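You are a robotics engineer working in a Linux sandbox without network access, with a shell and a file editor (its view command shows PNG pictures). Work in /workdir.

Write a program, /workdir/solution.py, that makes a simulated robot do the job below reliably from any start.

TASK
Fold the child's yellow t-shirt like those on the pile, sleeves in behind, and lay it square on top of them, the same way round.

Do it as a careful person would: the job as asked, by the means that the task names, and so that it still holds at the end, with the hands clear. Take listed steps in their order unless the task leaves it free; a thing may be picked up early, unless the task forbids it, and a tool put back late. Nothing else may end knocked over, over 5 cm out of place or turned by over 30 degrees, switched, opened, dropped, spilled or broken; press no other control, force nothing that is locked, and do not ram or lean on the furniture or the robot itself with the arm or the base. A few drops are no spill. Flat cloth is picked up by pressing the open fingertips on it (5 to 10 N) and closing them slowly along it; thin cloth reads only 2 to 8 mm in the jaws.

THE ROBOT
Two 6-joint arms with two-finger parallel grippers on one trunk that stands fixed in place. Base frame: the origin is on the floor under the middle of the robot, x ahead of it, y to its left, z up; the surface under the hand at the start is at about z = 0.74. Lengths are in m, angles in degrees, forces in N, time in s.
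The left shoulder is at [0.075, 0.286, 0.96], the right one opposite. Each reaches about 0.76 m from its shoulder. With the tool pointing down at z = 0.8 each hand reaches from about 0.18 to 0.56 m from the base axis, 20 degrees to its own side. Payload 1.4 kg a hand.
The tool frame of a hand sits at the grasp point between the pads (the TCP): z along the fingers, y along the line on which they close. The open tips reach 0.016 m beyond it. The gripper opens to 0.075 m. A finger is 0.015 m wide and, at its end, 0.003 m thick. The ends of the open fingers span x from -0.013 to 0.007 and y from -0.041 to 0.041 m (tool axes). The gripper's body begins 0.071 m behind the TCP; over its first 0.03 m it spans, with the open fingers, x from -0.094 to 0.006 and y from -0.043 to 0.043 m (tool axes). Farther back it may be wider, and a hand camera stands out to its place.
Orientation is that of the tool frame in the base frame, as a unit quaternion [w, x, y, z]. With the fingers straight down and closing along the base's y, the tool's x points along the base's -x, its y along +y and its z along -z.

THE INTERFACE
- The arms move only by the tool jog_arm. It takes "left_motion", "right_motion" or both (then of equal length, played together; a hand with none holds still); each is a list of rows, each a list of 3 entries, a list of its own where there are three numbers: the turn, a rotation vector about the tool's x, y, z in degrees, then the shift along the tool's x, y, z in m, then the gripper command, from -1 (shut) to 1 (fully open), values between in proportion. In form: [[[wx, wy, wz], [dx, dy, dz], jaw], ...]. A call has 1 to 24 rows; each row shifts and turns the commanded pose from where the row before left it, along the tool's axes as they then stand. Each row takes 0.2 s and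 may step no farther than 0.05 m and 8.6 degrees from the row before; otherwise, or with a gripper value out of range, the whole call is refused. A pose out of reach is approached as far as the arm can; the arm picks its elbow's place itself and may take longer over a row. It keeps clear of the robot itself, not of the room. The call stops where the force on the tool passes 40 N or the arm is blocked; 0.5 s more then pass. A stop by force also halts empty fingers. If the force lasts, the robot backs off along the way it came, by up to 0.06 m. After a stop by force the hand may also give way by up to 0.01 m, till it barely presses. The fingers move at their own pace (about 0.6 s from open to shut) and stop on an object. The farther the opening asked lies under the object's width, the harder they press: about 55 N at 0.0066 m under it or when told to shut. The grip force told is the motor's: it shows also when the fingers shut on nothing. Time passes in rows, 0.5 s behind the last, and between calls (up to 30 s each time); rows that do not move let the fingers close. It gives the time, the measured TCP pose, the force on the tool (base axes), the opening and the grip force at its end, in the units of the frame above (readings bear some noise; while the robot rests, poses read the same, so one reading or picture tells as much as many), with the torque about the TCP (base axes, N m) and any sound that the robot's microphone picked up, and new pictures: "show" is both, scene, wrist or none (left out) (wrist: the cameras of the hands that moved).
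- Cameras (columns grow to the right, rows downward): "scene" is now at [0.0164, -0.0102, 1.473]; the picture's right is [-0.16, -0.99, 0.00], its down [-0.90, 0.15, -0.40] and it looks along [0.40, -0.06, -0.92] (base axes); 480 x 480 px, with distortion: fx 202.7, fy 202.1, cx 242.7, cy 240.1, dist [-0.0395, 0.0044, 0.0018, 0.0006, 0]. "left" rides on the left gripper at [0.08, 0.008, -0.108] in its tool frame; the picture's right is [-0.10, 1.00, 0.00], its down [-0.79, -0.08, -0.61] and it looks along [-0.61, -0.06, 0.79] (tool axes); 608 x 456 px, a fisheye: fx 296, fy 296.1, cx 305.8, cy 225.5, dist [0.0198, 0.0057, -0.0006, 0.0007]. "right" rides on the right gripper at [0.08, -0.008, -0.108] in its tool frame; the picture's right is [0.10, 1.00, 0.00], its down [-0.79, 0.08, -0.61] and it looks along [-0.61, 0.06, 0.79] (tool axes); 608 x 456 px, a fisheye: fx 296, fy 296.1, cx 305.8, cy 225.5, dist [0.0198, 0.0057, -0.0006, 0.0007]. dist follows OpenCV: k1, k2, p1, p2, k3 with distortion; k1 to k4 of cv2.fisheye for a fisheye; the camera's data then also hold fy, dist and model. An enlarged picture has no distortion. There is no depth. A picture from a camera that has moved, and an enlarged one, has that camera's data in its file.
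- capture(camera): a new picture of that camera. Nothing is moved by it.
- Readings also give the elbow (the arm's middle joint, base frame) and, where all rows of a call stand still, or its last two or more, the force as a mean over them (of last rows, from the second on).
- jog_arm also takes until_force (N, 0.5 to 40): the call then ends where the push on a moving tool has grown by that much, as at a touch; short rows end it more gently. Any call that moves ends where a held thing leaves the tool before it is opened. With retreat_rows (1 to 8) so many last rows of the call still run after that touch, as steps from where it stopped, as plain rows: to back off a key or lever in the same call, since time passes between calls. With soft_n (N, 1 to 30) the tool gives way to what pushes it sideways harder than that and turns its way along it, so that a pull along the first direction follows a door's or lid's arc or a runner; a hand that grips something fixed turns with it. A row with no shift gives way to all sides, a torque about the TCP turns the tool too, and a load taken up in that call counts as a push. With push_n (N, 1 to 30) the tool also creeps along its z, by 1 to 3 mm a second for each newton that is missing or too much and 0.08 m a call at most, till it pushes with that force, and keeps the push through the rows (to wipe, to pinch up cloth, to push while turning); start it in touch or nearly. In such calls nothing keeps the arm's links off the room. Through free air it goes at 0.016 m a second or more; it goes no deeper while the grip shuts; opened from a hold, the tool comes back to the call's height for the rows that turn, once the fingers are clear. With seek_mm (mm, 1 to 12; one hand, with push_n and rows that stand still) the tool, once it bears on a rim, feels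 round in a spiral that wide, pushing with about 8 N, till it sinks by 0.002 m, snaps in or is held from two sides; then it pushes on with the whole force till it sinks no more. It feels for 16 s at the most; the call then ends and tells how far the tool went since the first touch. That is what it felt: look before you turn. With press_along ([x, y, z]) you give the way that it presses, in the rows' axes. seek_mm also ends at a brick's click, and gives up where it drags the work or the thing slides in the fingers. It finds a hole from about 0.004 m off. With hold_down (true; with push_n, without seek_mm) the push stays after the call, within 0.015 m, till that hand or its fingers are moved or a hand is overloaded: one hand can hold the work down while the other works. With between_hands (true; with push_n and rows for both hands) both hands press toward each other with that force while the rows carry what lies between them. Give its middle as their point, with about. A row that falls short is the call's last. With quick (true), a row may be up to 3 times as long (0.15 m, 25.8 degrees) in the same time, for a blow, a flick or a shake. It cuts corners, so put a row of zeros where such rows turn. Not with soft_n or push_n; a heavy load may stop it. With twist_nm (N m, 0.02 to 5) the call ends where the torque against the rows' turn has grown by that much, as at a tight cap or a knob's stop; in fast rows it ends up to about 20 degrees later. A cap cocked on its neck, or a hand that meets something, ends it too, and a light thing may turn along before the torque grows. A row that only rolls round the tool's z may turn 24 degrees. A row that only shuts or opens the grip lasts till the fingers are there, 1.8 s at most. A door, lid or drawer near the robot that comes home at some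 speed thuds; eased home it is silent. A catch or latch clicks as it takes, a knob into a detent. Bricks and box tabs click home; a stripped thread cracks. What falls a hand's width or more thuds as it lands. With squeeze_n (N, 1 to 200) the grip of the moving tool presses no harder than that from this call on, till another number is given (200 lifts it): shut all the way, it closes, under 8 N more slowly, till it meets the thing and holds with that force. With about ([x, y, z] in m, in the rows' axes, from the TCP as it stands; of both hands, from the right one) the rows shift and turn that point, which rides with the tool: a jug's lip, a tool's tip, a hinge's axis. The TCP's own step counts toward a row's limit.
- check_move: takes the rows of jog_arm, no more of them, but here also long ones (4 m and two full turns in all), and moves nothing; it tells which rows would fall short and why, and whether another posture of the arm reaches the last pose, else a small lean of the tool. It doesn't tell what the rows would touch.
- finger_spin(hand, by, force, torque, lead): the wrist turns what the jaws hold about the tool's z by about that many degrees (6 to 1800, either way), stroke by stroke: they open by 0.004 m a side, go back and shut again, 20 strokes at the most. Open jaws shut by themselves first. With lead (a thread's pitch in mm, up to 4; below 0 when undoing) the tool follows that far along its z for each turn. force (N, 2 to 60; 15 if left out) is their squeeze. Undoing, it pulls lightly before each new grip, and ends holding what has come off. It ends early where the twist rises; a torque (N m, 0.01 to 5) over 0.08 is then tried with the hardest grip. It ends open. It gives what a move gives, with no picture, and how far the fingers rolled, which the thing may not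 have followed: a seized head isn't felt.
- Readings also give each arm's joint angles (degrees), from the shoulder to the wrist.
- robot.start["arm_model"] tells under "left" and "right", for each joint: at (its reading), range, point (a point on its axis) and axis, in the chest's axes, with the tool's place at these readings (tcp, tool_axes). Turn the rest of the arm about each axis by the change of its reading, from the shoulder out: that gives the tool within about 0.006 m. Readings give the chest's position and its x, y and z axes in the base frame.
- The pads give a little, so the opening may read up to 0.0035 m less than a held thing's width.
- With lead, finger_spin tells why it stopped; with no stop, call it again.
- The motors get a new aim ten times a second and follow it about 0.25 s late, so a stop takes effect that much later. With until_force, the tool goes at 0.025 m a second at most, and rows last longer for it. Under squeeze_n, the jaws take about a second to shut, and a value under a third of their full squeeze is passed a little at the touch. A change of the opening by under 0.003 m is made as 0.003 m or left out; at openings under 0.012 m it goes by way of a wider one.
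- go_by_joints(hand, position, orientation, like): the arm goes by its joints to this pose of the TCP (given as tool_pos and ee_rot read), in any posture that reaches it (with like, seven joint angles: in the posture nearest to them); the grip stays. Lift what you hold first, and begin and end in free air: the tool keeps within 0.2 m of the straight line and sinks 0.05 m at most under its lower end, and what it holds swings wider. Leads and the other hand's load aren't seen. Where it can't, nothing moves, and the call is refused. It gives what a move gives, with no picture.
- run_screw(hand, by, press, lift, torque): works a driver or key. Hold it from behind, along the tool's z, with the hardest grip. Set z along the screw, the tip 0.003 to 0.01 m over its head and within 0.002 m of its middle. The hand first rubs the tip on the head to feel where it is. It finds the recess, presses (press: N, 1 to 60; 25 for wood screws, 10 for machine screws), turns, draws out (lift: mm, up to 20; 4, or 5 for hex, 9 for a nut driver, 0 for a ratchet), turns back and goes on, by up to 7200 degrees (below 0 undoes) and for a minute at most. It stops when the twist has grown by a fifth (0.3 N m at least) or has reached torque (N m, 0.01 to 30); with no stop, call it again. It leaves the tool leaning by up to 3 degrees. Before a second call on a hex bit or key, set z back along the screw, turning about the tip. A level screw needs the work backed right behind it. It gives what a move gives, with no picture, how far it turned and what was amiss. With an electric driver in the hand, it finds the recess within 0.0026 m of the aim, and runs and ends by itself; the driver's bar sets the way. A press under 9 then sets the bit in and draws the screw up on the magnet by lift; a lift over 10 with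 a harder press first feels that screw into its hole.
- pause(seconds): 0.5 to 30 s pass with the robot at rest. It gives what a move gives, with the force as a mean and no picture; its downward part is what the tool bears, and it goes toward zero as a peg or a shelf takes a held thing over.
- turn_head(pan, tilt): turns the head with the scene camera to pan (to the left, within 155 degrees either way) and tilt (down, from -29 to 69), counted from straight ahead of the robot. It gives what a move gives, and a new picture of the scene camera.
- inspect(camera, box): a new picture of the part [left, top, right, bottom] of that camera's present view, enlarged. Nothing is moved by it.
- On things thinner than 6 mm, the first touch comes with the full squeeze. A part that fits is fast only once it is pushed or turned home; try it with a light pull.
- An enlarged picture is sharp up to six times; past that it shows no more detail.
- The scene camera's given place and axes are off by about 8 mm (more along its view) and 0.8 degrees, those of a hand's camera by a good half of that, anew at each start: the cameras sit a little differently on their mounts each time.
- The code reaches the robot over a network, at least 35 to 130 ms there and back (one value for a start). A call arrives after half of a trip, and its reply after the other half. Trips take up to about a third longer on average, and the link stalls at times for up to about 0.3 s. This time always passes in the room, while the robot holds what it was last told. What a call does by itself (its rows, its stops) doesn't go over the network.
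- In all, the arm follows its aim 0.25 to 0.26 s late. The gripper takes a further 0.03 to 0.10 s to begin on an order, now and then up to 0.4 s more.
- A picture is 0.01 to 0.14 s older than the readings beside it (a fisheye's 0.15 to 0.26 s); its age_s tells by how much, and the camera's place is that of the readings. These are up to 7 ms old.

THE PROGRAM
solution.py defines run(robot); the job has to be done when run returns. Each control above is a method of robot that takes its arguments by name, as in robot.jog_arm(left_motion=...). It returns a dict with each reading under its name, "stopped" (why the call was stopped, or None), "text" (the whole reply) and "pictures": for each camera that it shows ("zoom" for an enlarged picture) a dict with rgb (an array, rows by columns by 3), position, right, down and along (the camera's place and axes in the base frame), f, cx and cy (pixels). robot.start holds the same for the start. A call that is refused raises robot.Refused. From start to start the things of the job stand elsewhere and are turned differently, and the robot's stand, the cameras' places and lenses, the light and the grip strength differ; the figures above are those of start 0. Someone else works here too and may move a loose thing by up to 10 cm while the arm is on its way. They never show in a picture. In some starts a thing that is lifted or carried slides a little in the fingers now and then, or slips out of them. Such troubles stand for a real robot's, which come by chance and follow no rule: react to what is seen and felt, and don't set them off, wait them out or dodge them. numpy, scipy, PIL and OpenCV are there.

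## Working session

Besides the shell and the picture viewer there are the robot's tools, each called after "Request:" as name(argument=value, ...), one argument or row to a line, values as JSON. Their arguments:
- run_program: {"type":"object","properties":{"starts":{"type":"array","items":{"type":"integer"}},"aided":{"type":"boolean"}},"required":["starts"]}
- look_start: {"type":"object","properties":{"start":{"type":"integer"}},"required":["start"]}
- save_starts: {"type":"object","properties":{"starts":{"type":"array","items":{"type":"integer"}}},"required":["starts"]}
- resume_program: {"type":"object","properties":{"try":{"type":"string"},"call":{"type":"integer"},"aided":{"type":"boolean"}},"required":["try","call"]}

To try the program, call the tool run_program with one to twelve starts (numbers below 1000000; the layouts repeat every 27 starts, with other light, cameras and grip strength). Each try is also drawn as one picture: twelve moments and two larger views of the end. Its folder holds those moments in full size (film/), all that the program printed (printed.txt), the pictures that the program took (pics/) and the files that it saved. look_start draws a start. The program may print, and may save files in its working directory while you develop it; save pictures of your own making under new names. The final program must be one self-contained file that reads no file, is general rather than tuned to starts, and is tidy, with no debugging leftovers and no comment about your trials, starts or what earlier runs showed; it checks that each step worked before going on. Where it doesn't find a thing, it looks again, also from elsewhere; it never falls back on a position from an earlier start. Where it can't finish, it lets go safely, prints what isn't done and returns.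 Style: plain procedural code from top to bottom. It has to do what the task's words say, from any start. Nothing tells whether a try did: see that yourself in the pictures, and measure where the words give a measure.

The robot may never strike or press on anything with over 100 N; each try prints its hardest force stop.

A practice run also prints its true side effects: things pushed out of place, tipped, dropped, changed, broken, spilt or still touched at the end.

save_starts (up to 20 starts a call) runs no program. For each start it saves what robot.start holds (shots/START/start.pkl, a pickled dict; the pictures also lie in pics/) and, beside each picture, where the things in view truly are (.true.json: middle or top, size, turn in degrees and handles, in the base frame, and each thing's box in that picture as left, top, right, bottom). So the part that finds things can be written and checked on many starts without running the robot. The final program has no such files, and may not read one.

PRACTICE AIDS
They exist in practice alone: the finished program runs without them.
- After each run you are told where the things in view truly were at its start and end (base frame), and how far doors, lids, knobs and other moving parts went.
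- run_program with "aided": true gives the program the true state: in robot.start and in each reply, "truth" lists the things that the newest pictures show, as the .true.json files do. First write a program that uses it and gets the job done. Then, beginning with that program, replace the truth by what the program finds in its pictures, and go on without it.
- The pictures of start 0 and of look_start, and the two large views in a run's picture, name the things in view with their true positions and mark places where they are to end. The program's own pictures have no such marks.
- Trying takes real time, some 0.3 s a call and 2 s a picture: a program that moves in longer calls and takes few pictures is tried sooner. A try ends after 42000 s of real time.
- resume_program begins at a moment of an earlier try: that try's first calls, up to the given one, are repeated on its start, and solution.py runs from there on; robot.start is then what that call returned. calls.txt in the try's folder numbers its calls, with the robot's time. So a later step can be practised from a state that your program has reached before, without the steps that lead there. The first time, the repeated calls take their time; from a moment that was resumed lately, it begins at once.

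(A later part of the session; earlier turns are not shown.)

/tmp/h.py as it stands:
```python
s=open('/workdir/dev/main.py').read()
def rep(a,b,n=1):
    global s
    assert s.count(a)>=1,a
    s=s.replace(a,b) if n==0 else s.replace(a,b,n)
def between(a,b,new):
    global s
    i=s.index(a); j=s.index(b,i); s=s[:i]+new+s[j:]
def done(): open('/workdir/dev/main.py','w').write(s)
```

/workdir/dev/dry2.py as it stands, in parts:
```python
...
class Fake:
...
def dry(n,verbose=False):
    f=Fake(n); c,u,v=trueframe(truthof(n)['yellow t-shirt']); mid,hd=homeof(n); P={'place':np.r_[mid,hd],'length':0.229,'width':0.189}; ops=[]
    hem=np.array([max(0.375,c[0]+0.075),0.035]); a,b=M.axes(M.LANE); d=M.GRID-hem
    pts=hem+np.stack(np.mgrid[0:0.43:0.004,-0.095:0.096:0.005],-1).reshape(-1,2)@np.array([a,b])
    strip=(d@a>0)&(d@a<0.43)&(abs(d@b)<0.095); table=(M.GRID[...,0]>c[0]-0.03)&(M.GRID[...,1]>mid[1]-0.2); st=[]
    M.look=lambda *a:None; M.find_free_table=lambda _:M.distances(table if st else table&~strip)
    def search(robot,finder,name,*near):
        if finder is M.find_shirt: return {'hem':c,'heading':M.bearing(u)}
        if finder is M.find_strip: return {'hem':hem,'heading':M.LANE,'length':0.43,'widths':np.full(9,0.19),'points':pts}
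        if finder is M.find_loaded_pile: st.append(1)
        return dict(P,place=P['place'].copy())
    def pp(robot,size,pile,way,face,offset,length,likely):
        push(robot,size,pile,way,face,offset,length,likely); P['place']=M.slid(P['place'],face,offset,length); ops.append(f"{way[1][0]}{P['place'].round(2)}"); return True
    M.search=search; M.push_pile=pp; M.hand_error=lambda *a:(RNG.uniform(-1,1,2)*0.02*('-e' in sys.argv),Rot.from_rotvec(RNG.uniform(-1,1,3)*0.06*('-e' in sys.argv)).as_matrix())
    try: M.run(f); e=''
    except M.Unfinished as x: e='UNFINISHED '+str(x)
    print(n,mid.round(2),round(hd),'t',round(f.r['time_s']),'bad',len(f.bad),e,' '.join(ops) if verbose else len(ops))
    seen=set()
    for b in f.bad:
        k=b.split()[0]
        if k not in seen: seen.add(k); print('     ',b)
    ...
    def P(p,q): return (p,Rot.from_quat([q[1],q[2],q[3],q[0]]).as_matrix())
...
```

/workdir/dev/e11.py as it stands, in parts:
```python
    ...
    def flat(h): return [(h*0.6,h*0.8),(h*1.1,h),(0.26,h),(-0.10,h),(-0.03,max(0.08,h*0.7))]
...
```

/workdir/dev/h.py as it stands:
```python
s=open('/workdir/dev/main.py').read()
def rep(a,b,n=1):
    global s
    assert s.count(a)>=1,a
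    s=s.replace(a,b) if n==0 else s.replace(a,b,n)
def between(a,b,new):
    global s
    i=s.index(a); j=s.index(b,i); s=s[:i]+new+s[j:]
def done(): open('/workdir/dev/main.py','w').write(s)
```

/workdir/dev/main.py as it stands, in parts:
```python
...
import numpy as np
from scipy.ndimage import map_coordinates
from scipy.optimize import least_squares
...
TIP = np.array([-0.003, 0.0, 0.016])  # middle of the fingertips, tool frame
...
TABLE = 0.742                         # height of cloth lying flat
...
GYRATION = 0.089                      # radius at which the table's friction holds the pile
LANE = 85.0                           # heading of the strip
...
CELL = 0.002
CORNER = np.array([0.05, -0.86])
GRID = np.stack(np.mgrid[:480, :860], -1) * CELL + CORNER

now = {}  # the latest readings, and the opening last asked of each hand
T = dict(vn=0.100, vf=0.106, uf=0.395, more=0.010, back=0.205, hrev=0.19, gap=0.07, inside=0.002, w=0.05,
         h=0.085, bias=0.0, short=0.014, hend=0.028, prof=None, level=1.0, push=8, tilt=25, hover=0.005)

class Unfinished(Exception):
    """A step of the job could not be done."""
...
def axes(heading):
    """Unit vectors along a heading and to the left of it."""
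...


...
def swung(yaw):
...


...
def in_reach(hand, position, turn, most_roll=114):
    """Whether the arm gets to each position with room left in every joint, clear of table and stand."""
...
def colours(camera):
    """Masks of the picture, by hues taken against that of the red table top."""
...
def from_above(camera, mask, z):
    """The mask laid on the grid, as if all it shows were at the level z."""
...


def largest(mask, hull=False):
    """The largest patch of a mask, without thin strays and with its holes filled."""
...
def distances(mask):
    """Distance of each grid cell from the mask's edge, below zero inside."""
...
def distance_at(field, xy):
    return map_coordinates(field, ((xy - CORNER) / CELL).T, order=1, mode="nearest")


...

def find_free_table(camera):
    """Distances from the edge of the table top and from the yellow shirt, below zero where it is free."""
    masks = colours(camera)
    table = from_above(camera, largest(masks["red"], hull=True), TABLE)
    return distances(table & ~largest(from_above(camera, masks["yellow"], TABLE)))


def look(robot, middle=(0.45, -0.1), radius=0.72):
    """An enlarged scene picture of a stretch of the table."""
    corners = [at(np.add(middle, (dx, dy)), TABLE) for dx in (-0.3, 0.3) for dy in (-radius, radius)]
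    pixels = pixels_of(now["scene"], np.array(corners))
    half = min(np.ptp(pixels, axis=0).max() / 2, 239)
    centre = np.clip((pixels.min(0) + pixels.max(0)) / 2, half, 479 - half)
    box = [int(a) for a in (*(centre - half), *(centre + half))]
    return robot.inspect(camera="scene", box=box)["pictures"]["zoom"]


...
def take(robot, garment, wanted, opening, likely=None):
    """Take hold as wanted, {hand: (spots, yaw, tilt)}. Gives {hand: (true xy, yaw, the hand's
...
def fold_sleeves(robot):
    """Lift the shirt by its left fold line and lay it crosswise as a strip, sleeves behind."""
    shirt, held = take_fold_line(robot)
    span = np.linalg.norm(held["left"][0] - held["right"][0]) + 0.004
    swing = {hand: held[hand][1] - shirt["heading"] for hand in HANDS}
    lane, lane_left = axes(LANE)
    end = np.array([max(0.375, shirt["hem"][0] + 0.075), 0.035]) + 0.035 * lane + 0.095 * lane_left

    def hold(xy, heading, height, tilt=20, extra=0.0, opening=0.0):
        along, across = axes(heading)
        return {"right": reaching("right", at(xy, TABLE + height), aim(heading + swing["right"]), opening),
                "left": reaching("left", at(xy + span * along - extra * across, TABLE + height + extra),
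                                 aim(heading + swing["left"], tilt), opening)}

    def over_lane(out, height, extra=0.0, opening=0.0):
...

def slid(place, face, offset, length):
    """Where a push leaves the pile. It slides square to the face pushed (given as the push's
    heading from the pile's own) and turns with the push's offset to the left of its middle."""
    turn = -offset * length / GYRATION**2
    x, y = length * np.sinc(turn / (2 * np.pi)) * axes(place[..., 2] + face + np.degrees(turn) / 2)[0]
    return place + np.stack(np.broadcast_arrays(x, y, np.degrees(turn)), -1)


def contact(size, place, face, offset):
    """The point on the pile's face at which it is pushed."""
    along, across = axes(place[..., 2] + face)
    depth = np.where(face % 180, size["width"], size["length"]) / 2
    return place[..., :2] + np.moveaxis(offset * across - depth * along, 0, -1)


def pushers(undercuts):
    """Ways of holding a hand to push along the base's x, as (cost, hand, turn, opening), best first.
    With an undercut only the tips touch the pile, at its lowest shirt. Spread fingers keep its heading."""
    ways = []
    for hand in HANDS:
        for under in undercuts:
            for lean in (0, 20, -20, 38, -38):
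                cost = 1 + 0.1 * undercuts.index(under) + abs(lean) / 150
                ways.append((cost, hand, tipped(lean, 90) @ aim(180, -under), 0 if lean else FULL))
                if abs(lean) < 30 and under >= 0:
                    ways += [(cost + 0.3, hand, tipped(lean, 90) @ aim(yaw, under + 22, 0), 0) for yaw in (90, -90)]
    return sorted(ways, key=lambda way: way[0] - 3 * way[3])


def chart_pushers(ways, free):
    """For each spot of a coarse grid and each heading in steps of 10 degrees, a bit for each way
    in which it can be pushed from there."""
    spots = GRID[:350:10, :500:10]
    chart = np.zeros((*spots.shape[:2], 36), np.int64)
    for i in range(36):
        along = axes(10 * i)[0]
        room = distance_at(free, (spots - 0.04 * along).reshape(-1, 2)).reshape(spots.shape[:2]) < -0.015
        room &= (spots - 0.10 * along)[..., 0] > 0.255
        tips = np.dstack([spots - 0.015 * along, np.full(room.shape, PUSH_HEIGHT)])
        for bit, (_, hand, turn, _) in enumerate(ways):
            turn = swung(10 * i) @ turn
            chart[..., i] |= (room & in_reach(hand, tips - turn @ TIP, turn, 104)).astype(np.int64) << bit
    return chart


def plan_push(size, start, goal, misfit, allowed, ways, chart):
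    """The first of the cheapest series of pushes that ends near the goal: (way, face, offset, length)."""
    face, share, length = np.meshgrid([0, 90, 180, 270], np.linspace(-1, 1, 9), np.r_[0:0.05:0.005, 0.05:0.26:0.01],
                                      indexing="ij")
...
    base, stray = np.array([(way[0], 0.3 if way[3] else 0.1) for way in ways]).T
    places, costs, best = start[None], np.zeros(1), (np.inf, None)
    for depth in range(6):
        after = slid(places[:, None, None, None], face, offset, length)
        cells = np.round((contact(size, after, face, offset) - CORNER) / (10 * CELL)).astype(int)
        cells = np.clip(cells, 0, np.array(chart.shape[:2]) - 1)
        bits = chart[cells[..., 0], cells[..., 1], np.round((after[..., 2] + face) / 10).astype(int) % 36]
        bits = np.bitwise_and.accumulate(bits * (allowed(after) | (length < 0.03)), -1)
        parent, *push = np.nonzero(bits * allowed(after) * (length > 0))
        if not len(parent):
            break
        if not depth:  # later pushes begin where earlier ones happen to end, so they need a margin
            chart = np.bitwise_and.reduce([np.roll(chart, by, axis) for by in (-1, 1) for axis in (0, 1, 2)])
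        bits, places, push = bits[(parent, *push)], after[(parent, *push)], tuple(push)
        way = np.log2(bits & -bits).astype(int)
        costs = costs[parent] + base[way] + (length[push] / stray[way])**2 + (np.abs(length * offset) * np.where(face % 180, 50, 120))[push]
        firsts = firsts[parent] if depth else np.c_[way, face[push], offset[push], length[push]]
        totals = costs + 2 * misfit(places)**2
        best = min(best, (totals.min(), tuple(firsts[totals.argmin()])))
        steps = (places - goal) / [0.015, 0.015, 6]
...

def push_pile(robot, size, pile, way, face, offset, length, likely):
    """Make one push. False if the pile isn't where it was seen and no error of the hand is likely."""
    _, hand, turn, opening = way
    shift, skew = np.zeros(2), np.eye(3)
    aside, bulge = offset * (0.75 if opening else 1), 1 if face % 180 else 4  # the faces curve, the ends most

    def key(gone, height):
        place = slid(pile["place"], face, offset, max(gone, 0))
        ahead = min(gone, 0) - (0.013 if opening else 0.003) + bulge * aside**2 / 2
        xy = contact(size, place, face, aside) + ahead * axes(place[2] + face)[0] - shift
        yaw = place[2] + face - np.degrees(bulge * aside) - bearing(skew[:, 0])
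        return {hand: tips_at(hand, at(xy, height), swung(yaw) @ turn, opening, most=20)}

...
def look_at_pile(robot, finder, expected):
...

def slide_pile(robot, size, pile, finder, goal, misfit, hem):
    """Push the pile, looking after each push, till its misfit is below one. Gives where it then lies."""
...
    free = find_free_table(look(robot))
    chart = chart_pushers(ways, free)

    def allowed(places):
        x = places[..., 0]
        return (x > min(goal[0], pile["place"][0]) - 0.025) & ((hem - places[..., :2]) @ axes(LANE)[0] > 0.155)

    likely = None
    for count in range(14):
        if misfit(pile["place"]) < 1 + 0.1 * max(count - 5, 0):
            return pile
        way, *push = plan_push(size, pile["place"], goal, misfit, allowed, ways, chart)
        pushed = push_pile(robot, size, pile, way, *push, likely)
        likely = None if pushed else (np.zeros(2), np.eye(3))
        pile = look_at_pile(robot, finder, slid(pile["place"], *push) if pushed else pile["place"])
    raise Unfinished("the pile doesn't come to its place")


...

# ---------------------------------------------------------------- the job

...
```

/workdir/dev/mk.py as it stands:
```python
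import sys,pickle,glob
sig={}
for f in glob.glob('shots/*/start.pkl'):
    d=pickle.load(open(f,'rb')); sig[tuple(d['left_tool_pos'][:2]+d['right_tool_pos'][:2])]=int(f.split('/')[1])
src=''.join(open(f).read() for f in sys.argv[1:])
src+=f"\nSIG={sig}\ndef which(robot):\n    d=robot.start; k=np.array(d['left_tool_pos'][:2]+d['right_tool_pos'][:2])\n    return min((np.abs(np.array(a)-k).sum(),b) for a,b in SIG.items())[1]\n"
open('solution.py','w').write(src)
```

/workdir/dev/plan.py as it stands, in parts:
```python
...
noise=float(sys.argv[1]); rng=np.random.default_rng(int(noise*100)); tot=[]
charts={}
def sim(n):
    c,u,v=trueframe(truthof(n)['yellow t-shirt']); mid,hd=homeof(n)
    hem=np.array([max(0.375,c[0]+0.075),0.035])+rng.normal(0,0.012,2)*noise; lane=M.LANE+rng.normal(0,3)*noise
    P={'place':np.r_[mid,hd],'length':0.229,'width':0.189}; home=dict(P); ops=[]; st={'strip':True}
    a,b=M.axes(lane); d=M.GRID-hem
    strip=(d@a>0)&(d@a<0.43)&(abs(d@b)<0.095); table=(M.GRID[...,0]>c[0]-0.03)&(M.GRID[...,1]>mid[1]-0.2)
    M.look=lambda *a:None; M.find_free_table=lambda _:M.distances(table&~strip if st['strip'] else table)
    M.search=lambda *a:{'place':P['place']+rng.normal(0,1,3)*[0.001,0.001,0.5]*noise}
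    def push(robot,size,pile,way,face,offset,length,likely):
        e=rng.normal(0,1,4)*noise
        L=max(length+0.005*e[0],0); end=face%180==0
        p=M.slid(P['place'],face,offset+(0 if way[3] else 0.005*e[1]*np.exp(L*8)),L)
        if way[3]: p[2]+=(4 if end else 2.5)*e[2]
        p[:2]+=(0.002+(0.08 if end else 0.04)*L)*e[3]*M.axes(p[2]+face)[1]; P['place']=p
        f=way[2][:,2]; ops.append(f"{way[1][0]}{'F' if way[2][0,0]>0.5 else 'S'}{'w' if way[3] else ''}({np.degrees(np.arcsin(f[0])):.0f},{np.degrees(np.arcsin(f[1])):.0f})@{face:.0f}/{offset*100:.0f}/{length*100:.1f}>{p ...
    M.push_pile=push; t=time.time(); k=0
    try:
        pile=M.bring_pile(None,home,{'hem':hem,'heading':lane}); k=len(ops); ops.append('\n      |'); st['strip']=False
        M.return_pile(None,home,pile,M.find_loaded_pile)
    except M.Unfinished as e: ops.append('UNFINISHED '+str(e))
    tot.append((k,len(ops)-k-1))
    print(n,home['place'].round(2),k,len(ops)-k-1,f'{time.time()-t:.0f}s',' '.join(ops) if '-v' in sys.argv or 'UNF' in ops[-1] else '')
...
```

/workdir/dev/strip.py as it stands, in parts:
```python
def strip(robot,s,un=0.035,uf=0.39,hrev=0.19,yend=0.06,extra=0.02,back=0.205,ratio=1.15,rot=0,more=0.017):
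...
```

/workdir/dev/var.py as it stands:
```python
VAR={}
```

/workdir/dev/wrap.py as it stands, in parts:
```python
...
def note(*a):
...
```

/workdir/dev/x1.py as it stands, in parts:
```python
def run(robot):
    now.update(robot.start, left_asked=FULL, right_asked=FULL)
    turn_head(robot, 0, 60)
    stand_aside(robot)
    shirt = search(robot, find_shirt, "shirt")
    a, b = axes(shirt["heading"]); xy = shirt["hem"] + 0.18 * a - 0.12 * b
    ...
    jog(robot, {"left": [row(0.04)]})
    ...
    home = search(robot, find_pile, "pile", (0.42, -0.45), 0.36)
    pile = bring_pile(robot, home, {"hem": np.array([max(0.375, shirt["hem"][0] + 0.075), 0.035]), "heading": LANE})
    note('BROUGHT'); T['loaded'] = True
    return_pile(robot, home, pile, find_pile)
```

```bash
cd /workdir; cat > /tmp/ed.py <<'E'
exec(open('/workdir/dev/h.py').read())
rep("from scipy.ndimage import map_coordinates","from scipy.ndimage import gaussian_filter, map_coordinates")
rep("((xy - CORNER) / CELL).T, order=1","np.moveaxis((xy - CORNER) / CELL, -1, 0), order=1")
rep("now = {}  #",'''# Places of the pile (x, y, heading) over which its pushes are planned.
PLACES = np.stack(np.mgrid[0.27:0.63:0.006, -0.70:0.0:0.015, -55:135:5], -1)
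PLACE_STEP = PLACES[1, 1, 1] - PLACES[0, 0, 0]
HOPELESS = 30.0  # a cost, counted in pushes

now = {}  #''')
between('def find_free_table','def look(','''def find_table(camera):
    """Distances from the edge of the table top."""
    return distances(from_above(camera, largest(colours(camera)["red"], hull=True), TABLE))


''')
between('def slid(','def pushers','''def slid(place, face, offset, length):
    """Where a push leaves the pile. It slides square to the face pushed (given as the push's
    heading from the pile's own) and turns with the push's offset to the left of its middle."""
    x, y, heading = place
    turn = np.degrees(-offset * length / GYRATION**2)
    dx, dy = length * np.sinc(turn / 360) * axes(heading + face + turn / 2)[0]
    return x + dx, y + dy, heading + turn


def contact(size, place, face, offset):
    """The point on the pile's face at which it is pushed."""
    along, across = axes(place[2] + face)
    dx, dy = offset * across - np.where(face % 180, size["width"], size["length"]) / 2 * along
    return place[0] + dx, place[1] + dy


''')
between('def chart_pushers','def push_pile','''def chart_pushers(ways, free):
    """For each spot of a coarse grid and each heading in steps of 10 degrees, a bit for each way
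    of holding a hand that can push from there."""
    spots = GRID[:350:5, :500:5]
    chart = np.zeros((*spots.shape[:2], 36), np.int64)
    for i in range(36):
        along = axes(10 * i)[0]
        room = free(spots - 0.04 * along, 0.015, 0.015) & ((spots - T['pl1'] * along)[..., 0] > T['pl0'])
        tips = np.c_[spots[room] - 0.015 * along, np.full(room.sum(), TABLE + 0.006)]
        for bit, (_, hand, turn, _) in enumerate(ways):
            turn = swung(10 * i) @ turn
            chart[room, i] |= in_reach(hand, tips - turn @ TIP, turn, 104).astype(np.int64) << bit
    return chart


def pushes_from(place, size, ways, chart, count):
    """A range of pushes from a place, or from arrays of places. Gives the pushes (way, face, offset,
    length), their costs, and their outcomes (how sure, and the cell of PLACES where they end)."""
    face, share, length = np.meshgrid([0, 90, 180, 270], np.linspace(-1, 1, count),
                                      np.linspace(0.07, 0.46, 2 * count)**2, indexing="ij")
    offset = share * (np.where(face % 180, size["length"], size["width"]) / 2 - 0.042)
    after = slid(place, face, offset, length)
    i, j = (np.clip(np.round((a - low) / (5 * CELL)).astype(int), 0, most - 1)
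            for a, low, most in zip(contact(size, after, face, offset * 0.85), CORNER, chart.shape))
    bits = np.bitwise_and.accumulate(chart[i, j, np.round((after[2] + face) / 10).astype(int) % 36], -1)
    way = np.frexp(bits & -bits)[1] - 1  # the best of those that serve all along the push; -1 for none
    cost, spread = np.array([(way[0], way[3]) for way in ways] + [(HOPELESS, 0)], np.float32).T
    doubt = length / np.where(spread[way] > 0, np.where(face % 180, 0.14, 0.08), 0.045)
    cells = [np.clip((a - low) / step, 0, most - 1)
             for a, low, step, most in zip(after, PLACES[0, 0, 0], PLACE_STEP, PLACES.shape)]
    return (way, face, offset, length), cost[way] + (3 * length).astype(np.float32), [np.minimum(doubt, 2), *cells]


def plan_pushes(size, ways, chart, room, misfit):
    """The cost still to be expected after a push aimed at each of PLACES, for three grades of doubt."""
    moves = []
    for x, y, heading in np.moveaxis(PLACES, (2, 3), (0, 1)):
        _, cost, cells = pushes_from((x[:, :1, None, None, None], y[:1, :, None, None, None], heading[0, 0]), size, ways, chart, 7)
        index = np.ravel_multi_index([np.round(c).astype(int) for c in cells], (3, *room.shape))
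        moves.append((cost.astype(np.float16), index.astype(np.int32)))
    value = np.minimum(misfit(PLACES), HOPELESS)
    for sweep in range(11):
        value = np.where(room, value, HOPELESS).astype(np.float32)
        expected = np.array([gaussian_filter(value, [0.004, 0.004, 2.3] / PLACE_STEP * scatter, mode="constant", cval=HOPELESS)
                             for scatter in (1, 1.5, 2.8)])
        value = np.minimum(value, np.dstack([(cost + expected.take(index)).min((2, 3, 4)) for cost, index in moves]))
    return expected


''')
between('def slide_pile','# ---------------------------------------------------------------- the job','''def slide_pile(robot, size, pile, finder, misfit, strip=None):
    """Push the pile, looking after each push, till another isn't worth its cost. Gives where it then lies."""
    table = find_table(look(robot))

    def free(xy, from_edge, from_strip):
        return (distance_at(table, xy) < -from_edge) & (not strip or distance_at(strip["edges"], xy) > from_strip)

    ways = pushers((20, 10) if finder is find_loaded_pile or T.get('loaded') else (5, -15, 20))
    chart = chart_pushers(ways, free)
    expected = plan_pushes(size, ways, chart, np.dstack([free(PLACES[:, :, 0, :2], 0.05, 0.15)] * PLACES.shape[2]), misfit)
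    likely = None
    for _ in range(16):
        pushes, cost, outcomes = pushes_from(pile["place"], size, ways, chart, 15)
        cost = cost + map_coordinates(expected, outcomes, order=1)
        now['value'] = cost.min()
        if misfit(pile["place"]) < min(cost.min(), 8):
            return pile
        if cost.min() >= HOPELESS:
            break
        way, *push = (a.flat[cost.argmin()] for a in pushes)
        pushed = push_pile(robot, size, pile, ways[way], *push, likely)
        likely = None if pushed else (np.zeros(2), np.eye(3))
        pile = look_at_pile(robot, finder, slid(pile["place"], *push) if pushed else pile["place"])
    raise Unfinished("the pile doesn't come to its place")


def bring_pile(robot, home, strip):
    """Bring the pile into the strip's line, its collar end a little below the hem."""
    along, across = axes(strip["heading"])
    goal = np.r_[strip["hem"] - (T['gap'] + home["length"] / 2) * along, strip["heading"]]

    def misfit(places):
        off = places - goal
        aside = off[..., :2] @ across + np.radians(off[..., 2]) * home["length"] / 2
        return 2 * np.linalg.norm([off[..., :2] @ along / 0.022, aside / 0.009, off[..., 2] / 8], axis=0)**4

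    return slide_pile(robot, home, home, find_pile, misfit, strip)


def return_pile(robot, home, pile, finder):
    """Slide the pile back to where it stood, the same way round."""
    def misfit(places):
        return 2 * np.linalg.norm((places - home["place"]) / [0.025, 0.025, 18], axis=-1)**4

    slide_pile(robot, home, look_at_pile(robot, finder, pile["place"]), finder, misfit)


''')
rep("xy = contact(size, place, face, aside) + ahead","xy = np.array(contact(size, place, face, aside)) + ahead")
rep("hover=0.005","hover=0.005, pl0=0.25, pl1=0.09, lane=0.375")
rep('end = np.array([max(0.375,',"end = np.array([max(T['lane'],")
done()
p=open('/workdir/dev/plan.py').read()
p=p.replace("M.find_free_table=lambda _:M.distances(table&~strip if st['strip'] else table)","M.find_table=lambda _:M.distances(table)")
p=p.replace("p=M.slid(P['place'],face,offset+(0 if way[3] else 0.005*e[1]*np.exp(L*8)),L)","p=np.array(M.slid(P['place'],face,offset+(0 if way[3] else 0.005*e[1]*np.exp(L*8)),L))")
p=p.replace("{'hem':hem,'heading':lane}","{'hem':hem,'heading':lane,'edges':M.distances(strip)}").replace("max(0.375,","max(M.T['lane'],")
p=p.replace('''ops.append(f"{way[1][0]}''','''ops.append(f"[{M.now['value']:.1f}]{way[1][0]}''')
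p=p.replace("charts={}","import os; M.T.update(eval(os.environ.get('T','{}')))")
open('/workdir/dev/plan.py','w').write(p)
p=open('/workdir/dev/dry2.py').read()
p=p.replace("M.find_free_table=lambda _:M.distances(table if st else table&~strip)","M.find_table=lambda _:M.distances(table)").replace("'points':pts}","'points':pts,'edges':M.distances(strip)}").replace("P['place']=M.slid(P['place'],face,offset,length)","P['place']=np.array(M.slid(P['place'],face,offset,length))").replace("max(0.375,","max(M.T['lane'],")
open('/workdir/dev/dry2.py','w').write(p)
E
python3 /tmp/ed.py; timeout 560 /usr/bin/time -f %MkB python3 -u dev/plan.py 1 -v 0 3 8 10 12 17 18 19 21 23 | cut -c1-400
```

```text
timeout: failed to run command ‘/usr/bin/time’: No such file or directory
```

```bash
cd /workdir; echo 'import resource; print(resource.getrusage(0).ru_maxrss//1024,"MB")' >> dev/plan.py; timeout 560 python3 -u dev/plan.py 1 -v 0 3 8 10 12 17 18 19 21 23 | cut -c1-400
```

```text
0 [ 0.41 -0.52 10.  ] 13 4 9s [5.6]rFw(-15,0)@90/2/19.9>42,-32,-18 [3.9]rFw(5,-0)@90/-7/17.6>33,-20,81 [4.0]rFw(5,-0)@0/0/5.4>34,-15,73 [3.6]rFw(20,-0)@0/-5/1.9>35,-12,90 [5.8]rFw(5,-0)@90/7/0.5>35,-12,91 [5.4]rFw(5,-0)@90/-7/0.5>35,-12,93 [6.1]lFw(-15,0)@90/-7/1.2>34,-13,102 [3.4]rFw(5,-0)@180/1/5.4>35,-17,104 [2.9]rFw(5,-0)@0/5/4.2>34,-14,91 [3.4]rFw(5,-0)@180/5/1.5>34,-15,89 [4.0]rFw(5,-0)@180/
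      | [7.2]rFw(20,-0)@180/-2/21.2>38,-35,112 [4.9]rFw(20,-0)@180/5/14.4>37,-50,56 [3.9]rFw(20,-0)@0/1/2.3>39,-49,53 [3.2]rS(42,0)@270/7/6.0>42,-54,15
3 [ 0.35 -0.46  3.  ] 5 4 8s [5.6]rFw(5,-0)@90/4/10.6>37,-36,-32 [4.2]rFw(5,-0)@90/-7/17.6>33,-22,62 [2.4]rFw(5,-0)@0/-5/7.4>34,-15,89 [2.0]rFw(5,-0)@180/5/1.2>34,-16,83 [1.8]rFw(5,-0)@0/-4/0.9>34,-16,87 
      | [6.2]rFw(20,-0)@180/-3/12.4>37,-27,114 [4.2]rFw(20,-0)@180/5/16.5>35,-42,45 [2.4]rFw(20,-0)@90/5/2.7>33,-39,33 [1.3]rFw(20,-0)@270/6/7.4>36,-47,-0
8 [ 0.35 -0.42 11.  ] 5 3 8s [6.9]rFw(5,-0)@270/7/5.4>35,-47,-25 [5.5]rFw(5,-0)@90/2/6.7>38,-42,-34 [4.4]rFw(5,-0)@90/-7/18.8>35,-26,61 [2.7]rFw(5,-0)@0/-4/9.7>38,-16,94 [1.8]rFw(5,-0)@90/7/0.9>37,-16,90 
      | [4.6]rFw(10,-0)@180/5/13.4>32,-26,36 [2.6]rFw(20,-0)@270/5/9.7>35,-35,1 [1.4]rFw(20,-0)@270/-2/7.4>35,-42,14
10 [  0.55  -0.33 -21.  ] 5 3 7s [4.7]rF(-15,-19)@90/-7/21.2>43,-26,144 [4.3]rFw(5,-0)@0/5/10.6>38,-18,110 [3.6]rFw(5,-0)@180/5/2.7>38,-20,103 [2.5]rFw(5,-0)@0/5/3.2>38,-16,81 [1.8]rFw(5,-0)@90/-5/1.2>37,-16,83 
      | [6.9]rS(42,0)@0/2/12.4>41,-5,68 [4.8]rF(20,19)@270/4/17.6>56,-16,31 [3.9]rF(10,37)@270/4/17.6>57,-33,-18
12 [  0.32  -0.52 -14.  ] 3 3 8s [6.5]rFw(5,-0)@90/1/16.5>38,-36,-30 [4.8]rFw(5,-0)@90/-7/15.4>35,-23,53 [2.7]rFw(5,-0)@0/-5/8.1>38,-15,88 
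      | [5.1]rFw(20,-0)@180/-2/10.6>37,-26,104 [3.9]rFw(20,-0)@180/5/18.8>32,-45,29 [2.2]rF(20,-19)@270/7/7.4>34,-52,-11
17 [ 0.53 -0.51  8.  ] 5 5 8s [5.6]rF(-15,-19)@90/0/21.2>42,-34,56 [4.5]rFw(-15,0)@90/-4/8.9>34,-31,76 [3.2]rFw(5,-0)@0/-1/14.4>37,-18,90 [2.3]rFw(5,-0)@90/3/1.9>35,-18,87 [1.9]rFw(5,-0)@0/5/1.5>35,-16,81 
      | [7.2]rFw(20,-0)@180/-3/15.4>37,-30,114 [5.8]rFw(20,-0)@180/3/13.4>39,-44,85 [4.4]rFw(20,-0)@0/5/11.5>43,-32,36 [3.2]rFw(20,-0)@270/2/19.9>51,-50,6 [2.0]rS(42,0)@0/0/2.3>53,-49,8
18 [  0.53  -0.52 -20.  ] 7 5 9s [6.3]rF(-15,-36)@90/-7/21.2>41,-47,152 [6.2]rFw(5,-0)@270/7/5.4>44,-42,121 [4.7]rFw(-15,0)@0/1/21.2>37,-23,99 [3.1]rFw(5,-0)@0/4/6.7>36,-17,79 [2.9]rFw(5,-0)@0/-3/3.6>36,-13,82 [3.5]rFw(5,-0)@180/-5/0.9>35,-14,88 [3.7]rFw(5,-0)@0/5/0.9>35,-13,86 
      | [7.7]rFw(20,-0)@180/-3/13.4>40,-25,115 [5.6]rFw(20,-0)@180/5/13.4>42,-38,64 [4.2]rS(42,0)@270/5/15.4>51,-50,14 [2.9]rFw(20,-0)@270/4/6.7>51,-56,-4 [1.7]rF(10,-20)@90/6/4.2>52,-52,-24
19 [ 0.54 -0.35 25.  ] 8 3 8s [4.6]rF(-15,-19)@90/-3/19.9>42,-20,46 [3.6]rFw(-15,0)@90/-7/4.2>39,-18,67 [2.5]rFw(5,-0)@0/-5/4.7>39,-12,90 [5.3]rFw(-15,0)@90/-7/0.7>39,-12,95 [3.9]rFw(5,-0)@180/-5/1.5>39,-13,102 [2.9]rFw(5,-0)@180/3/4.2>40,-17,95 [2.0]rFw(5,-0)@0/4/2.7>40,-15,91 [2.2]rFw(5,-0)@0/5/1.5>40,-13,91 
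      | [5.2]rF(10,20)@180/5/6.0>40,-19,73 [3.6]lS(42,0)@270/7/4.7>44,-21,48 [1.9]rFw(20,-0)@270/2/16.5>53,-35,24
21 [ 0.33 -0.38  7.  ] 4 5 8s [6.8]rFw(5,-0)@270/6/3.6>34,-41,-4 [5.8]rFw(5,-0)@90/3/10.6>37,-31,-27 [4.0]rFw(5,-0)@90/-7/17.6>31,-18,66 [2.6]rFw(5,-0)@0/-4/5.4>34,-13,82 
      | [6.0]rFw(20,-0)@180/-3/13.4>36,-26,110 [4.3]rFw(20,-0)@180/5/11.5>36,-38,66 [2.6]rFw(10,-0)@90/7/6.0>31,-35,40 [3.0]rFw(20,-0)@90/7/0.9>30,-34,34 [1.7]rFw(20,-0)@270/7/4.7>32,-38,9
23 [ 0.37 -0.26 10.  ] 13 4 7s [5.0]rFw(5,-0)@270/-6/2.7>38,-29,21 [3.9]rFw(5,-0)@90/-7/7.4>33,-24,54 [2.6]rFw(5,-0)@0/-4/9.7>34,-14,90 [3.9]rFw(5,-0)@180/5/2.3>34,-16,78 [4.7]rFw(5,-0)@0/4/0.9>34,-14,72 [4.1]rFw(20,-0)@0/-5/1.2>35,-13,77 [3.2]rFw(5,-0)@180/-2/1.9>35,-14,75 [2.9]rFw(5,-0)@180/-5/1.2>35,-15,70 [3.2]rFw(20,-0)@0/-5/1.9>35,-13,78 [1.9]rFw(5,-0)@180/-2/1.5>35,-14,75 [2.3]rFw(5,-0)@180
      | [5.0]rF(20,19)@0/4/5.4>36,-12,70 [4.1]lF(20,19)@180/5/6.7>32,-17,38 [2.6]rFw(20,-0)@270/6/3.6>34,-20,27 [1.4]rFw(20,-0)@270/2/7.4>36,-26,19
[6.8 3.9] [13  5]
466 MB
```

```bash
cd /workdir; cat > /tmp/ed.py <<'E'
exec(open('/workdir/dev/h.py').read())
rep("cost[way] + (3 * length).astype(np.float32), [","cost[way] + 2 * length + doubt**2 / 6, [")
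done()
E
python3 /tmp/ed.py; for l in 0.36 0.375 0.39 0.405; do (T="dict(lane=$l)" timeout 560 python3 -u dev/plan.py 0 -v 0 3 8 12 21 23 14 5 18 2>&1 | grep -oE "^[0-9]+ \[|s \[[0-9.]+\]|\| \[[0-9.]+\]|UNF" | tr -d '[]s\n' | sed "s/^/$l: /" > /tmp/l$l.txt ) & [ $l = 0.375 ] && wait; done; wait; for l in 0.36 0.375 0.39 0.405; do cat /tmp/l$l.txt; echo; done
```

```text
0.36: 0  5.7| 7.63  5.6| 6.58  6.7| 6.112  5.9| 6.621  7.3| 6.223  5.0| 5.714  3.6| 6.15  4.7| 6.918  7.9| 9.0
0.375: 0  5.7| 7.23  5.7| 5.98  6.7| 4.912  6.0| 6.321  7.4| 5.123  5.0| 4.914  3.7| 5.75  5.0| 6.418  7.8| 8.6
0.39: 0  5.9| 6.33  6.1| 5.78  6.9| 5.012  6.4| 6.121  7.5| 5.123  5.3| 4.014  3.8| 4.95  5.1| 5.518  7.9| 8.0
0.405: 0  6.0| 6.13  6.5| 5.58  7.0| 5.012  6.7| 5.921  7.6| 4.623  5.3| 3.914  3.8| 4.15  5.1| 5.218  7.9| 7.5
```

```bash
cd /workdir; python3 - <<'E'
s=open('dev/x1.py').read()
s=s.replace('''    pile = bring_pile(robot, home, {"hem": np.array([max(0.375, shirt["hem"][0] + 0.075), 0.035]), "heading": LANE})''','''    hem = np.array([max(0.375, shirt["hem"][0] + 0.075), 0.035]); a, b = axes(LANE); d = GRID - hem
    note('HEM', hem)
    pile = bring_pile(robot, home, {"hem": hem, "heading": LANE, "edges": distances((d @ a > 0) & (d @ a < 0.43) & (abs(d @ b) < 0.095))})''')
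s=s.replace("note('BROUGHT')","note('BROUGHT', pile['place'] - np.r_[hem - (T['gap'] + home['length'] / 2) * a, LANE])")
open('dev/x1.py','w').write(s)
E
timeout 560 python3 dev/dry2.py -e 0 4 10 12 18 19 21 23 24 25| cut -c1-150;  python3 dev/mk.py dev/main.py dev/x1.py dev/var.py dev/wrap.py
```

```text
0 [ 0.41 -0.52] 10 t 202 bad 0  8
4 [ 0.42 -0.44] -15 t 182 bad 0  7
10 [ 0.55 -0.33] -21 t 198 bad 0  8
12 [ 0.32 -0.52] -14 t 209 bad 0  9
18 [ 0.53 -0.52] -20 t 232 bad 0  10
19 [ 0.54 -0.35] 25 t 160 bad 1  5
      49 push_pile/pp right [ 0.279 -0.187  0.756] [ -4.  37. 136.  31.  54. 119.] 0.248
21 [ 0.33 -0.38] 7 t 211 bad 0  9
23 [ 0.37 -0.26] 10 t 174 bad 0  7
24 [ 0.41 -0.44] -24 t 187 bad 0  7
25 [ 0.38 -0.39] -23 t 185 bad 7  7
      54 push_pile/pp right [ 0.291 -0.22   0.759] [ -2.  16. 159.  -5.  72. 118.] 0.153
      64 stand_aside/push_pile left [ 0.455 -0.084  0.89 ] [35. 73. 14. 79. 72. 54.] 0.519
```

Request:
run_program(
  starts=[0,10,12,17,18,19,21,23,11,24],
  aided=true,
)

```text
start 0: the program ran to its end; ended at 210 s after 124 calls; force stops 1, the hardest at 50 N; side effects: none; picture: runs/029_start0/film.png
truly, at the start (base frame, m): yellow t-shirt middle [0.4, -0.06, 0.742], its own corners (two of the hem, then the upper outer ends) [[0.169, 0.107, 0.742], [0.168, -0.226, 0.742], [0.514, -0.313, 0.743], [0.515, 0.192, 0.743]], the middle of its top edge [0.603, -0.06, 0.742], 100% lying open
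truly, at the end (base frame, m): yellow t-shirt middle [0.456, 0.241, 0.748], its own corners (two of the hem, then the upper outer ends) [[0.216, 0.188, 0.742], [0.415, 0.207, 0.753], [0.429, 0.193, 0.751], [0.51, 0.277, 0.741]], the middle of its top edge [0.642, 0.182, 0.742], 48% lying open; folded teal t-shirt middle [0.419, -0.515, 0.771], turned -91.0 degrees; folded white t-shirt middle [0.429, -0.505, 0.75], turned -86.0 degrees

start 10: the program ran to its end; ended at 389 s after 220 calls; force stops 10, the hardest at 47 N; side effects: none; picture: runs/029_start10/film.png
truly, at the start (base frame, m): yellow t-shirt middle [0.556, 0.097, 0.742], its own corners (two of the hem, then the upper outer ends) [[0.318, 0.254, 0.742], [0.332, -0.078, 0.742], [0.681, -0.15, 0.743], [0.66, 0.354, 0.742]], the middle of its top edge [0.759, 0.106, 0.742], 100% lying open; folded teal t-shirt middle [0.554, -0.328, 0.771], turned -111.0 degrees; folded white t-shirt middle [0.563, -0.325, 0.75], turned -114.0 degrees
truly, at the end (base frame, m): yellow t-shirt middle [0.509, 0.267, 0.75], its own corners (two of the hem, then the upper outer ends) [[0.294, 0.313, 0.742], [0.464, 0.222, 0.757], [0.45, 0.177, 0.741], [0.656, 0.367, 0.742]], the middle of its top edge [0.701, 0.234, 0.756], 42% lying open
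FAIL the pile doesn't come to its place

start 12: the program ran to its end; ended at 358 s after 214 calls; force stops 2, the hardest at 40 N; side effects: none; picture: runs/029_start12/film.png
truly, at the start (base frame, m): yellow t-shirt middle [0.419, -0.058, 0.742], its own corners (two of the hem, then the upper outer ends) [[0.202, 0.127, 0.742], [0.175, -0.204, 0.742], [0.513, -0.318, 0.743], [0.554, 0.185, 0.743]], the middle of its top edge [0.621, -0.074, 0.742], 100% lying open; folded teal t-shirt middle [0.321, -0.515, 0.771], turned -104.0 degrees; folded white t-shirt middle [0.331, -0.515, 0.75], turned -106.0 degrees
truly, at the end (base frame, m): yellow t-shirt middle [0.476, 0.228, 0.747], its own corners (two of the hem, then the upper outer ends) [[0.226, 0.206, 0.742], [0.433, 0.249, 0.753], [0.493, 0.16, 0.751], [0.54, 0.233, 0.741]], the middle of its top edge [0.643, 0.128, 0.742], 57% lying open; folded teal t-shirt middle [0.303, -0.507, 0.771], turned -104.0 degrees; folded white t-shirt middle [0.321, -0.521, 0.75], turned -103.0 degrees

start 17: the program ran to its end; ended at 231 s after 132 calls; force stops 0; side effects: none; picture: runs/029_start17/film.png
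truly, at the start (base frame, m): yellow t-shirt middle [0.509, -0.107, 0.742], its own corners (two of the hem, then the upper outer ends) [[0.292, 0.078, 0.742], [0.265, -0.254, 0.742], [0.603, -0.367, 0.743], [0.644, 0.136, 0.743]], the middle of its top edge [0.711, -0.123, 0.742], 100% lying open; folded teal t-shirt middle [0.529, -0.51, 0.771], turned -82.0 degrees; folded white t-shirt middle [0.54, -0.5, 0.75], turned -84.0 degrees
truly, at the end (base frame, m): yellow t-shirt middle [0.479, 0.269, 0.751], its own corners (two of the hem, then the upper outer ends) [[0.263, 0.186, 0.743], [0.425, 0.237, 0.755], [0.455, 0.173, 0.743], [0.599, 0.307, 0.741]], the middle of its top edge [0.652, 0.236, 0.75], 40% lying open

start 18: the program ran to its end; ended at 435 s after 229 calls; force stops 13, the hardest at 46 N; side effects: tee pile was pushed out of place; picture: runs/029_start18/film.png
truly, at the start (base frame, m): yellow t-shirt middle [0.512, -0.112, 0.742], its own corners (two of the hem, then the upper outer ends) [[0.287, 0.063, 0.742], [0.275, -0.27, 0.742], [0.617, -0.369, 0.743], [0.636, 0.136, 0.743]], the middle of its top edge [0.715, -0.12, 0.742], 100% lying open; folded teal t-shirt middle [0.532, -0.52, 0.771], turned -110.0 degrees; folded white t-shirt middle [0.541, -0.518, 0.75], turned -112.0 degrees
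truly, at the end (base frame, m): yellow t-shirt middle [0.479, 0.265, 0.75], its own corners (two of the hem, then the upper outer ends) [[0.257, 0.207, 0.742], [0.44, 0.249, 0.745], [0.455, 0.167, 0.75], [0.582, 0.286, 0.741]], the middle of its top edge [0.659, 0.224, 0.742], 45% lying open
FAIL the pile doesn't come to its place

start 19: the program ran to its end; ended at 424 s after 245 calls; force stops 0; side effects: tee pile was pushed out of place; picture: runs/029_start19/film.png
truly, at the start (base frame, m): yellow t-shirt middle [0.477, 0.081, 0.742], its own corners (two of the hem, then the upper outer ends) [[0.243, 0.244, 0.742], [0.248, -0.088, 0.742], [0.595, -0.169, 0.743], [0.588, 0.335, 0.743]], the middle of its top edge [0.68, 0.084, 0.742], 100% lying open; folded teal t-shirt middle [0.538, -0.354, 0.771], turned -65.0 degrees; folded white t-shirt middle [0.545, -0.348, 0.75], turned -68.0 degrees
truly, at the end (base frame, m): yellow t-shirt middle [0.484, 0.248, 0.75], its own corners (two of the hem, then the upper outer ends) [[0.235, 0.256, 0.742], [0.391, 0.227, 0.756], [0.514, 0.177, 0.76], [0.579, 0.365, 0.741]], the middle of its top edge [0.66, 0.152, 0.751], 47% lying open
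FAIL the pile doesn't come to its place

start 21: the program ran to its end; ended at 404 s after 241 calls; force stops 0; side effects: tee pile was pushed out of place; picture: runs/029_start21/film.png
truly, at the start (base frame, m): yellow t-shirt middle [0.421, -0.022, 0.742], its own corners (two of the hem, then the upper outer ends) [[0.18, 0.13, 0.742], [0.201, -0.202, 0.742], [0.551, -0.266, 0.743], [0.52, 0.237, 0.743]], the middle of its top edge [0.624, -0.009, 0.742], 100% lying open; folded teal t-shirt middle [0.333, -0.381, 0.771], turned -83.0 degrees; folded white t-shirt middle [0.345, -0.372, 0.75], turned -86.0 degrees
truly, at the end (base frame, m): yellow t-shirt middle [0.455, 0.242, 0.749], its own corners (two of the hem, then the upper outer ends) [[0.2, 0.181, 0.742], [0.419, 0.194, 0.771], [0.463, 0.187, 0.75], [0.514, 0.303, 0.741]], the middle of its top edge [0.642, 0.196, 0.742], 46% lying open
FAIL the pile doesn't come to its place

start 23: the program ran to its end; ended at 324 s after 188 calls; force stops 0; side effects: none; picture: runs/029_start23/film.png
truly, at the start (base frame, m): yellow t-shirt middle [0.484, 0.096, 0.742], its own corners (two of the hem, then the upper outer ends) [[0.258, 0.27, 0.742], [0.247, -0.062, 0.742], [0.59, -0.16, 0.743], [0.607, 0.344, 0.743]], the middle of its top edge [0.687, 0.089, 0.742], 100% lying open; folded teal t-shirt middle [0.366, -0.262, 0.771], turned -80.0 degrees; folded white t-shirt middle [0.377, -0.25, 0.75], turned -83.0 degrees
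truly, at the end (base frame, m): yellow t-shirt middle [0.49, 0.263, 0.748], its own corners (two of the hem, then the upper outer ends) [[0.246, 0.286, 0.742], [0.45, 0.22, 0.76], [0.463, 0.168, 0.741], [0.602, 0.36, 0.741]], the middle of its top edge [0.674, 0.191, 0.744], 42% lying open; folded teal t-shirt middle [0.351, -0.268, 0.771], turned -83.0 degrees

start 11: the program ran to its end; ended at 198 s after 115 calls; force stops 0; side effects: none; picture: runs/029_start11/film.png
truly, at the start (base frame, m): yellow t-shirt middle [0.444, -0.122, 0.742], its own corners (two of the hem, then the upper outer ends) [[0.21, 0.041, 0.742], [0.215, -0.292, 0.742], [0.562, -0.373, 0.743], [0.555, 0.132, 0.743]], the middle of its top edge [0.647, -0.119, 0.742], 100% lying open; folded teal t-shirt middle [0.414, -0.578, 0.771], turned -70.0 degrees; folded white t-shirt middle [0.423, -0.569, 0.75], turned -72.0 degrees
truly, at the end (base frame, m): yellow t-shirt middle [0.456, 0.245, 0.75], its own corners (two of the hem, then the upper outer ends) [[0.235, 0.192, 0.742], [0.42, 0.244, 0.746], [0.418, 0.186, 0.751], [0.516, 0.226, 0.741]], the middle of its top edge [0.61, 0.175, 0.761], 48% lying open; folded teal t-shirt middle [0.409, -0.579, 0.771], turned -61.0 degrees; folded white t-shirt middle [0.414, -0.586, 0.75], turned -65.0 degrees

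start 24: the program ran to its end; ended at 409 s after 247 calls; force stops 0; side effects: tee pile was pushed out of place; picture: runs/029_start24/film.png
truly, at the start (base frame, m): yellow t-shirt middle [0.409, -0.022, 0.742], its own corners (two of the hem, then the upper outer ends) [[0.174, 0.139, 0.742], [0.182, -0.193, 0.742], [0.53, -0.271, 0.743], [0.518, 0.233, 0.743]], the middle of its top edge [0.612, -0.017, 0.742], 100% lying open; folded teal t-shirt middle [0.411, -0.443, 0.771], turned -114.0 degrees; folded white t-shirt middle [0.42, -0.438, 0.75], turned -116.0 degrees
truly, at the end (base frame, m): yellow t-shirt middle [0.458, 0.246, 0.748], its own corners (two of the hem, then the upper outer ends) [[0.203, 0.208, 0.742], [0.426, 0.199, 0.752], [0.453, 0.198, 0.759], [0.512, 0.3, 0.741]], the middle of its top edge [0.642, 0.176, 0.742], 51% lying open
FAIL the pile doesn't come to its place
```

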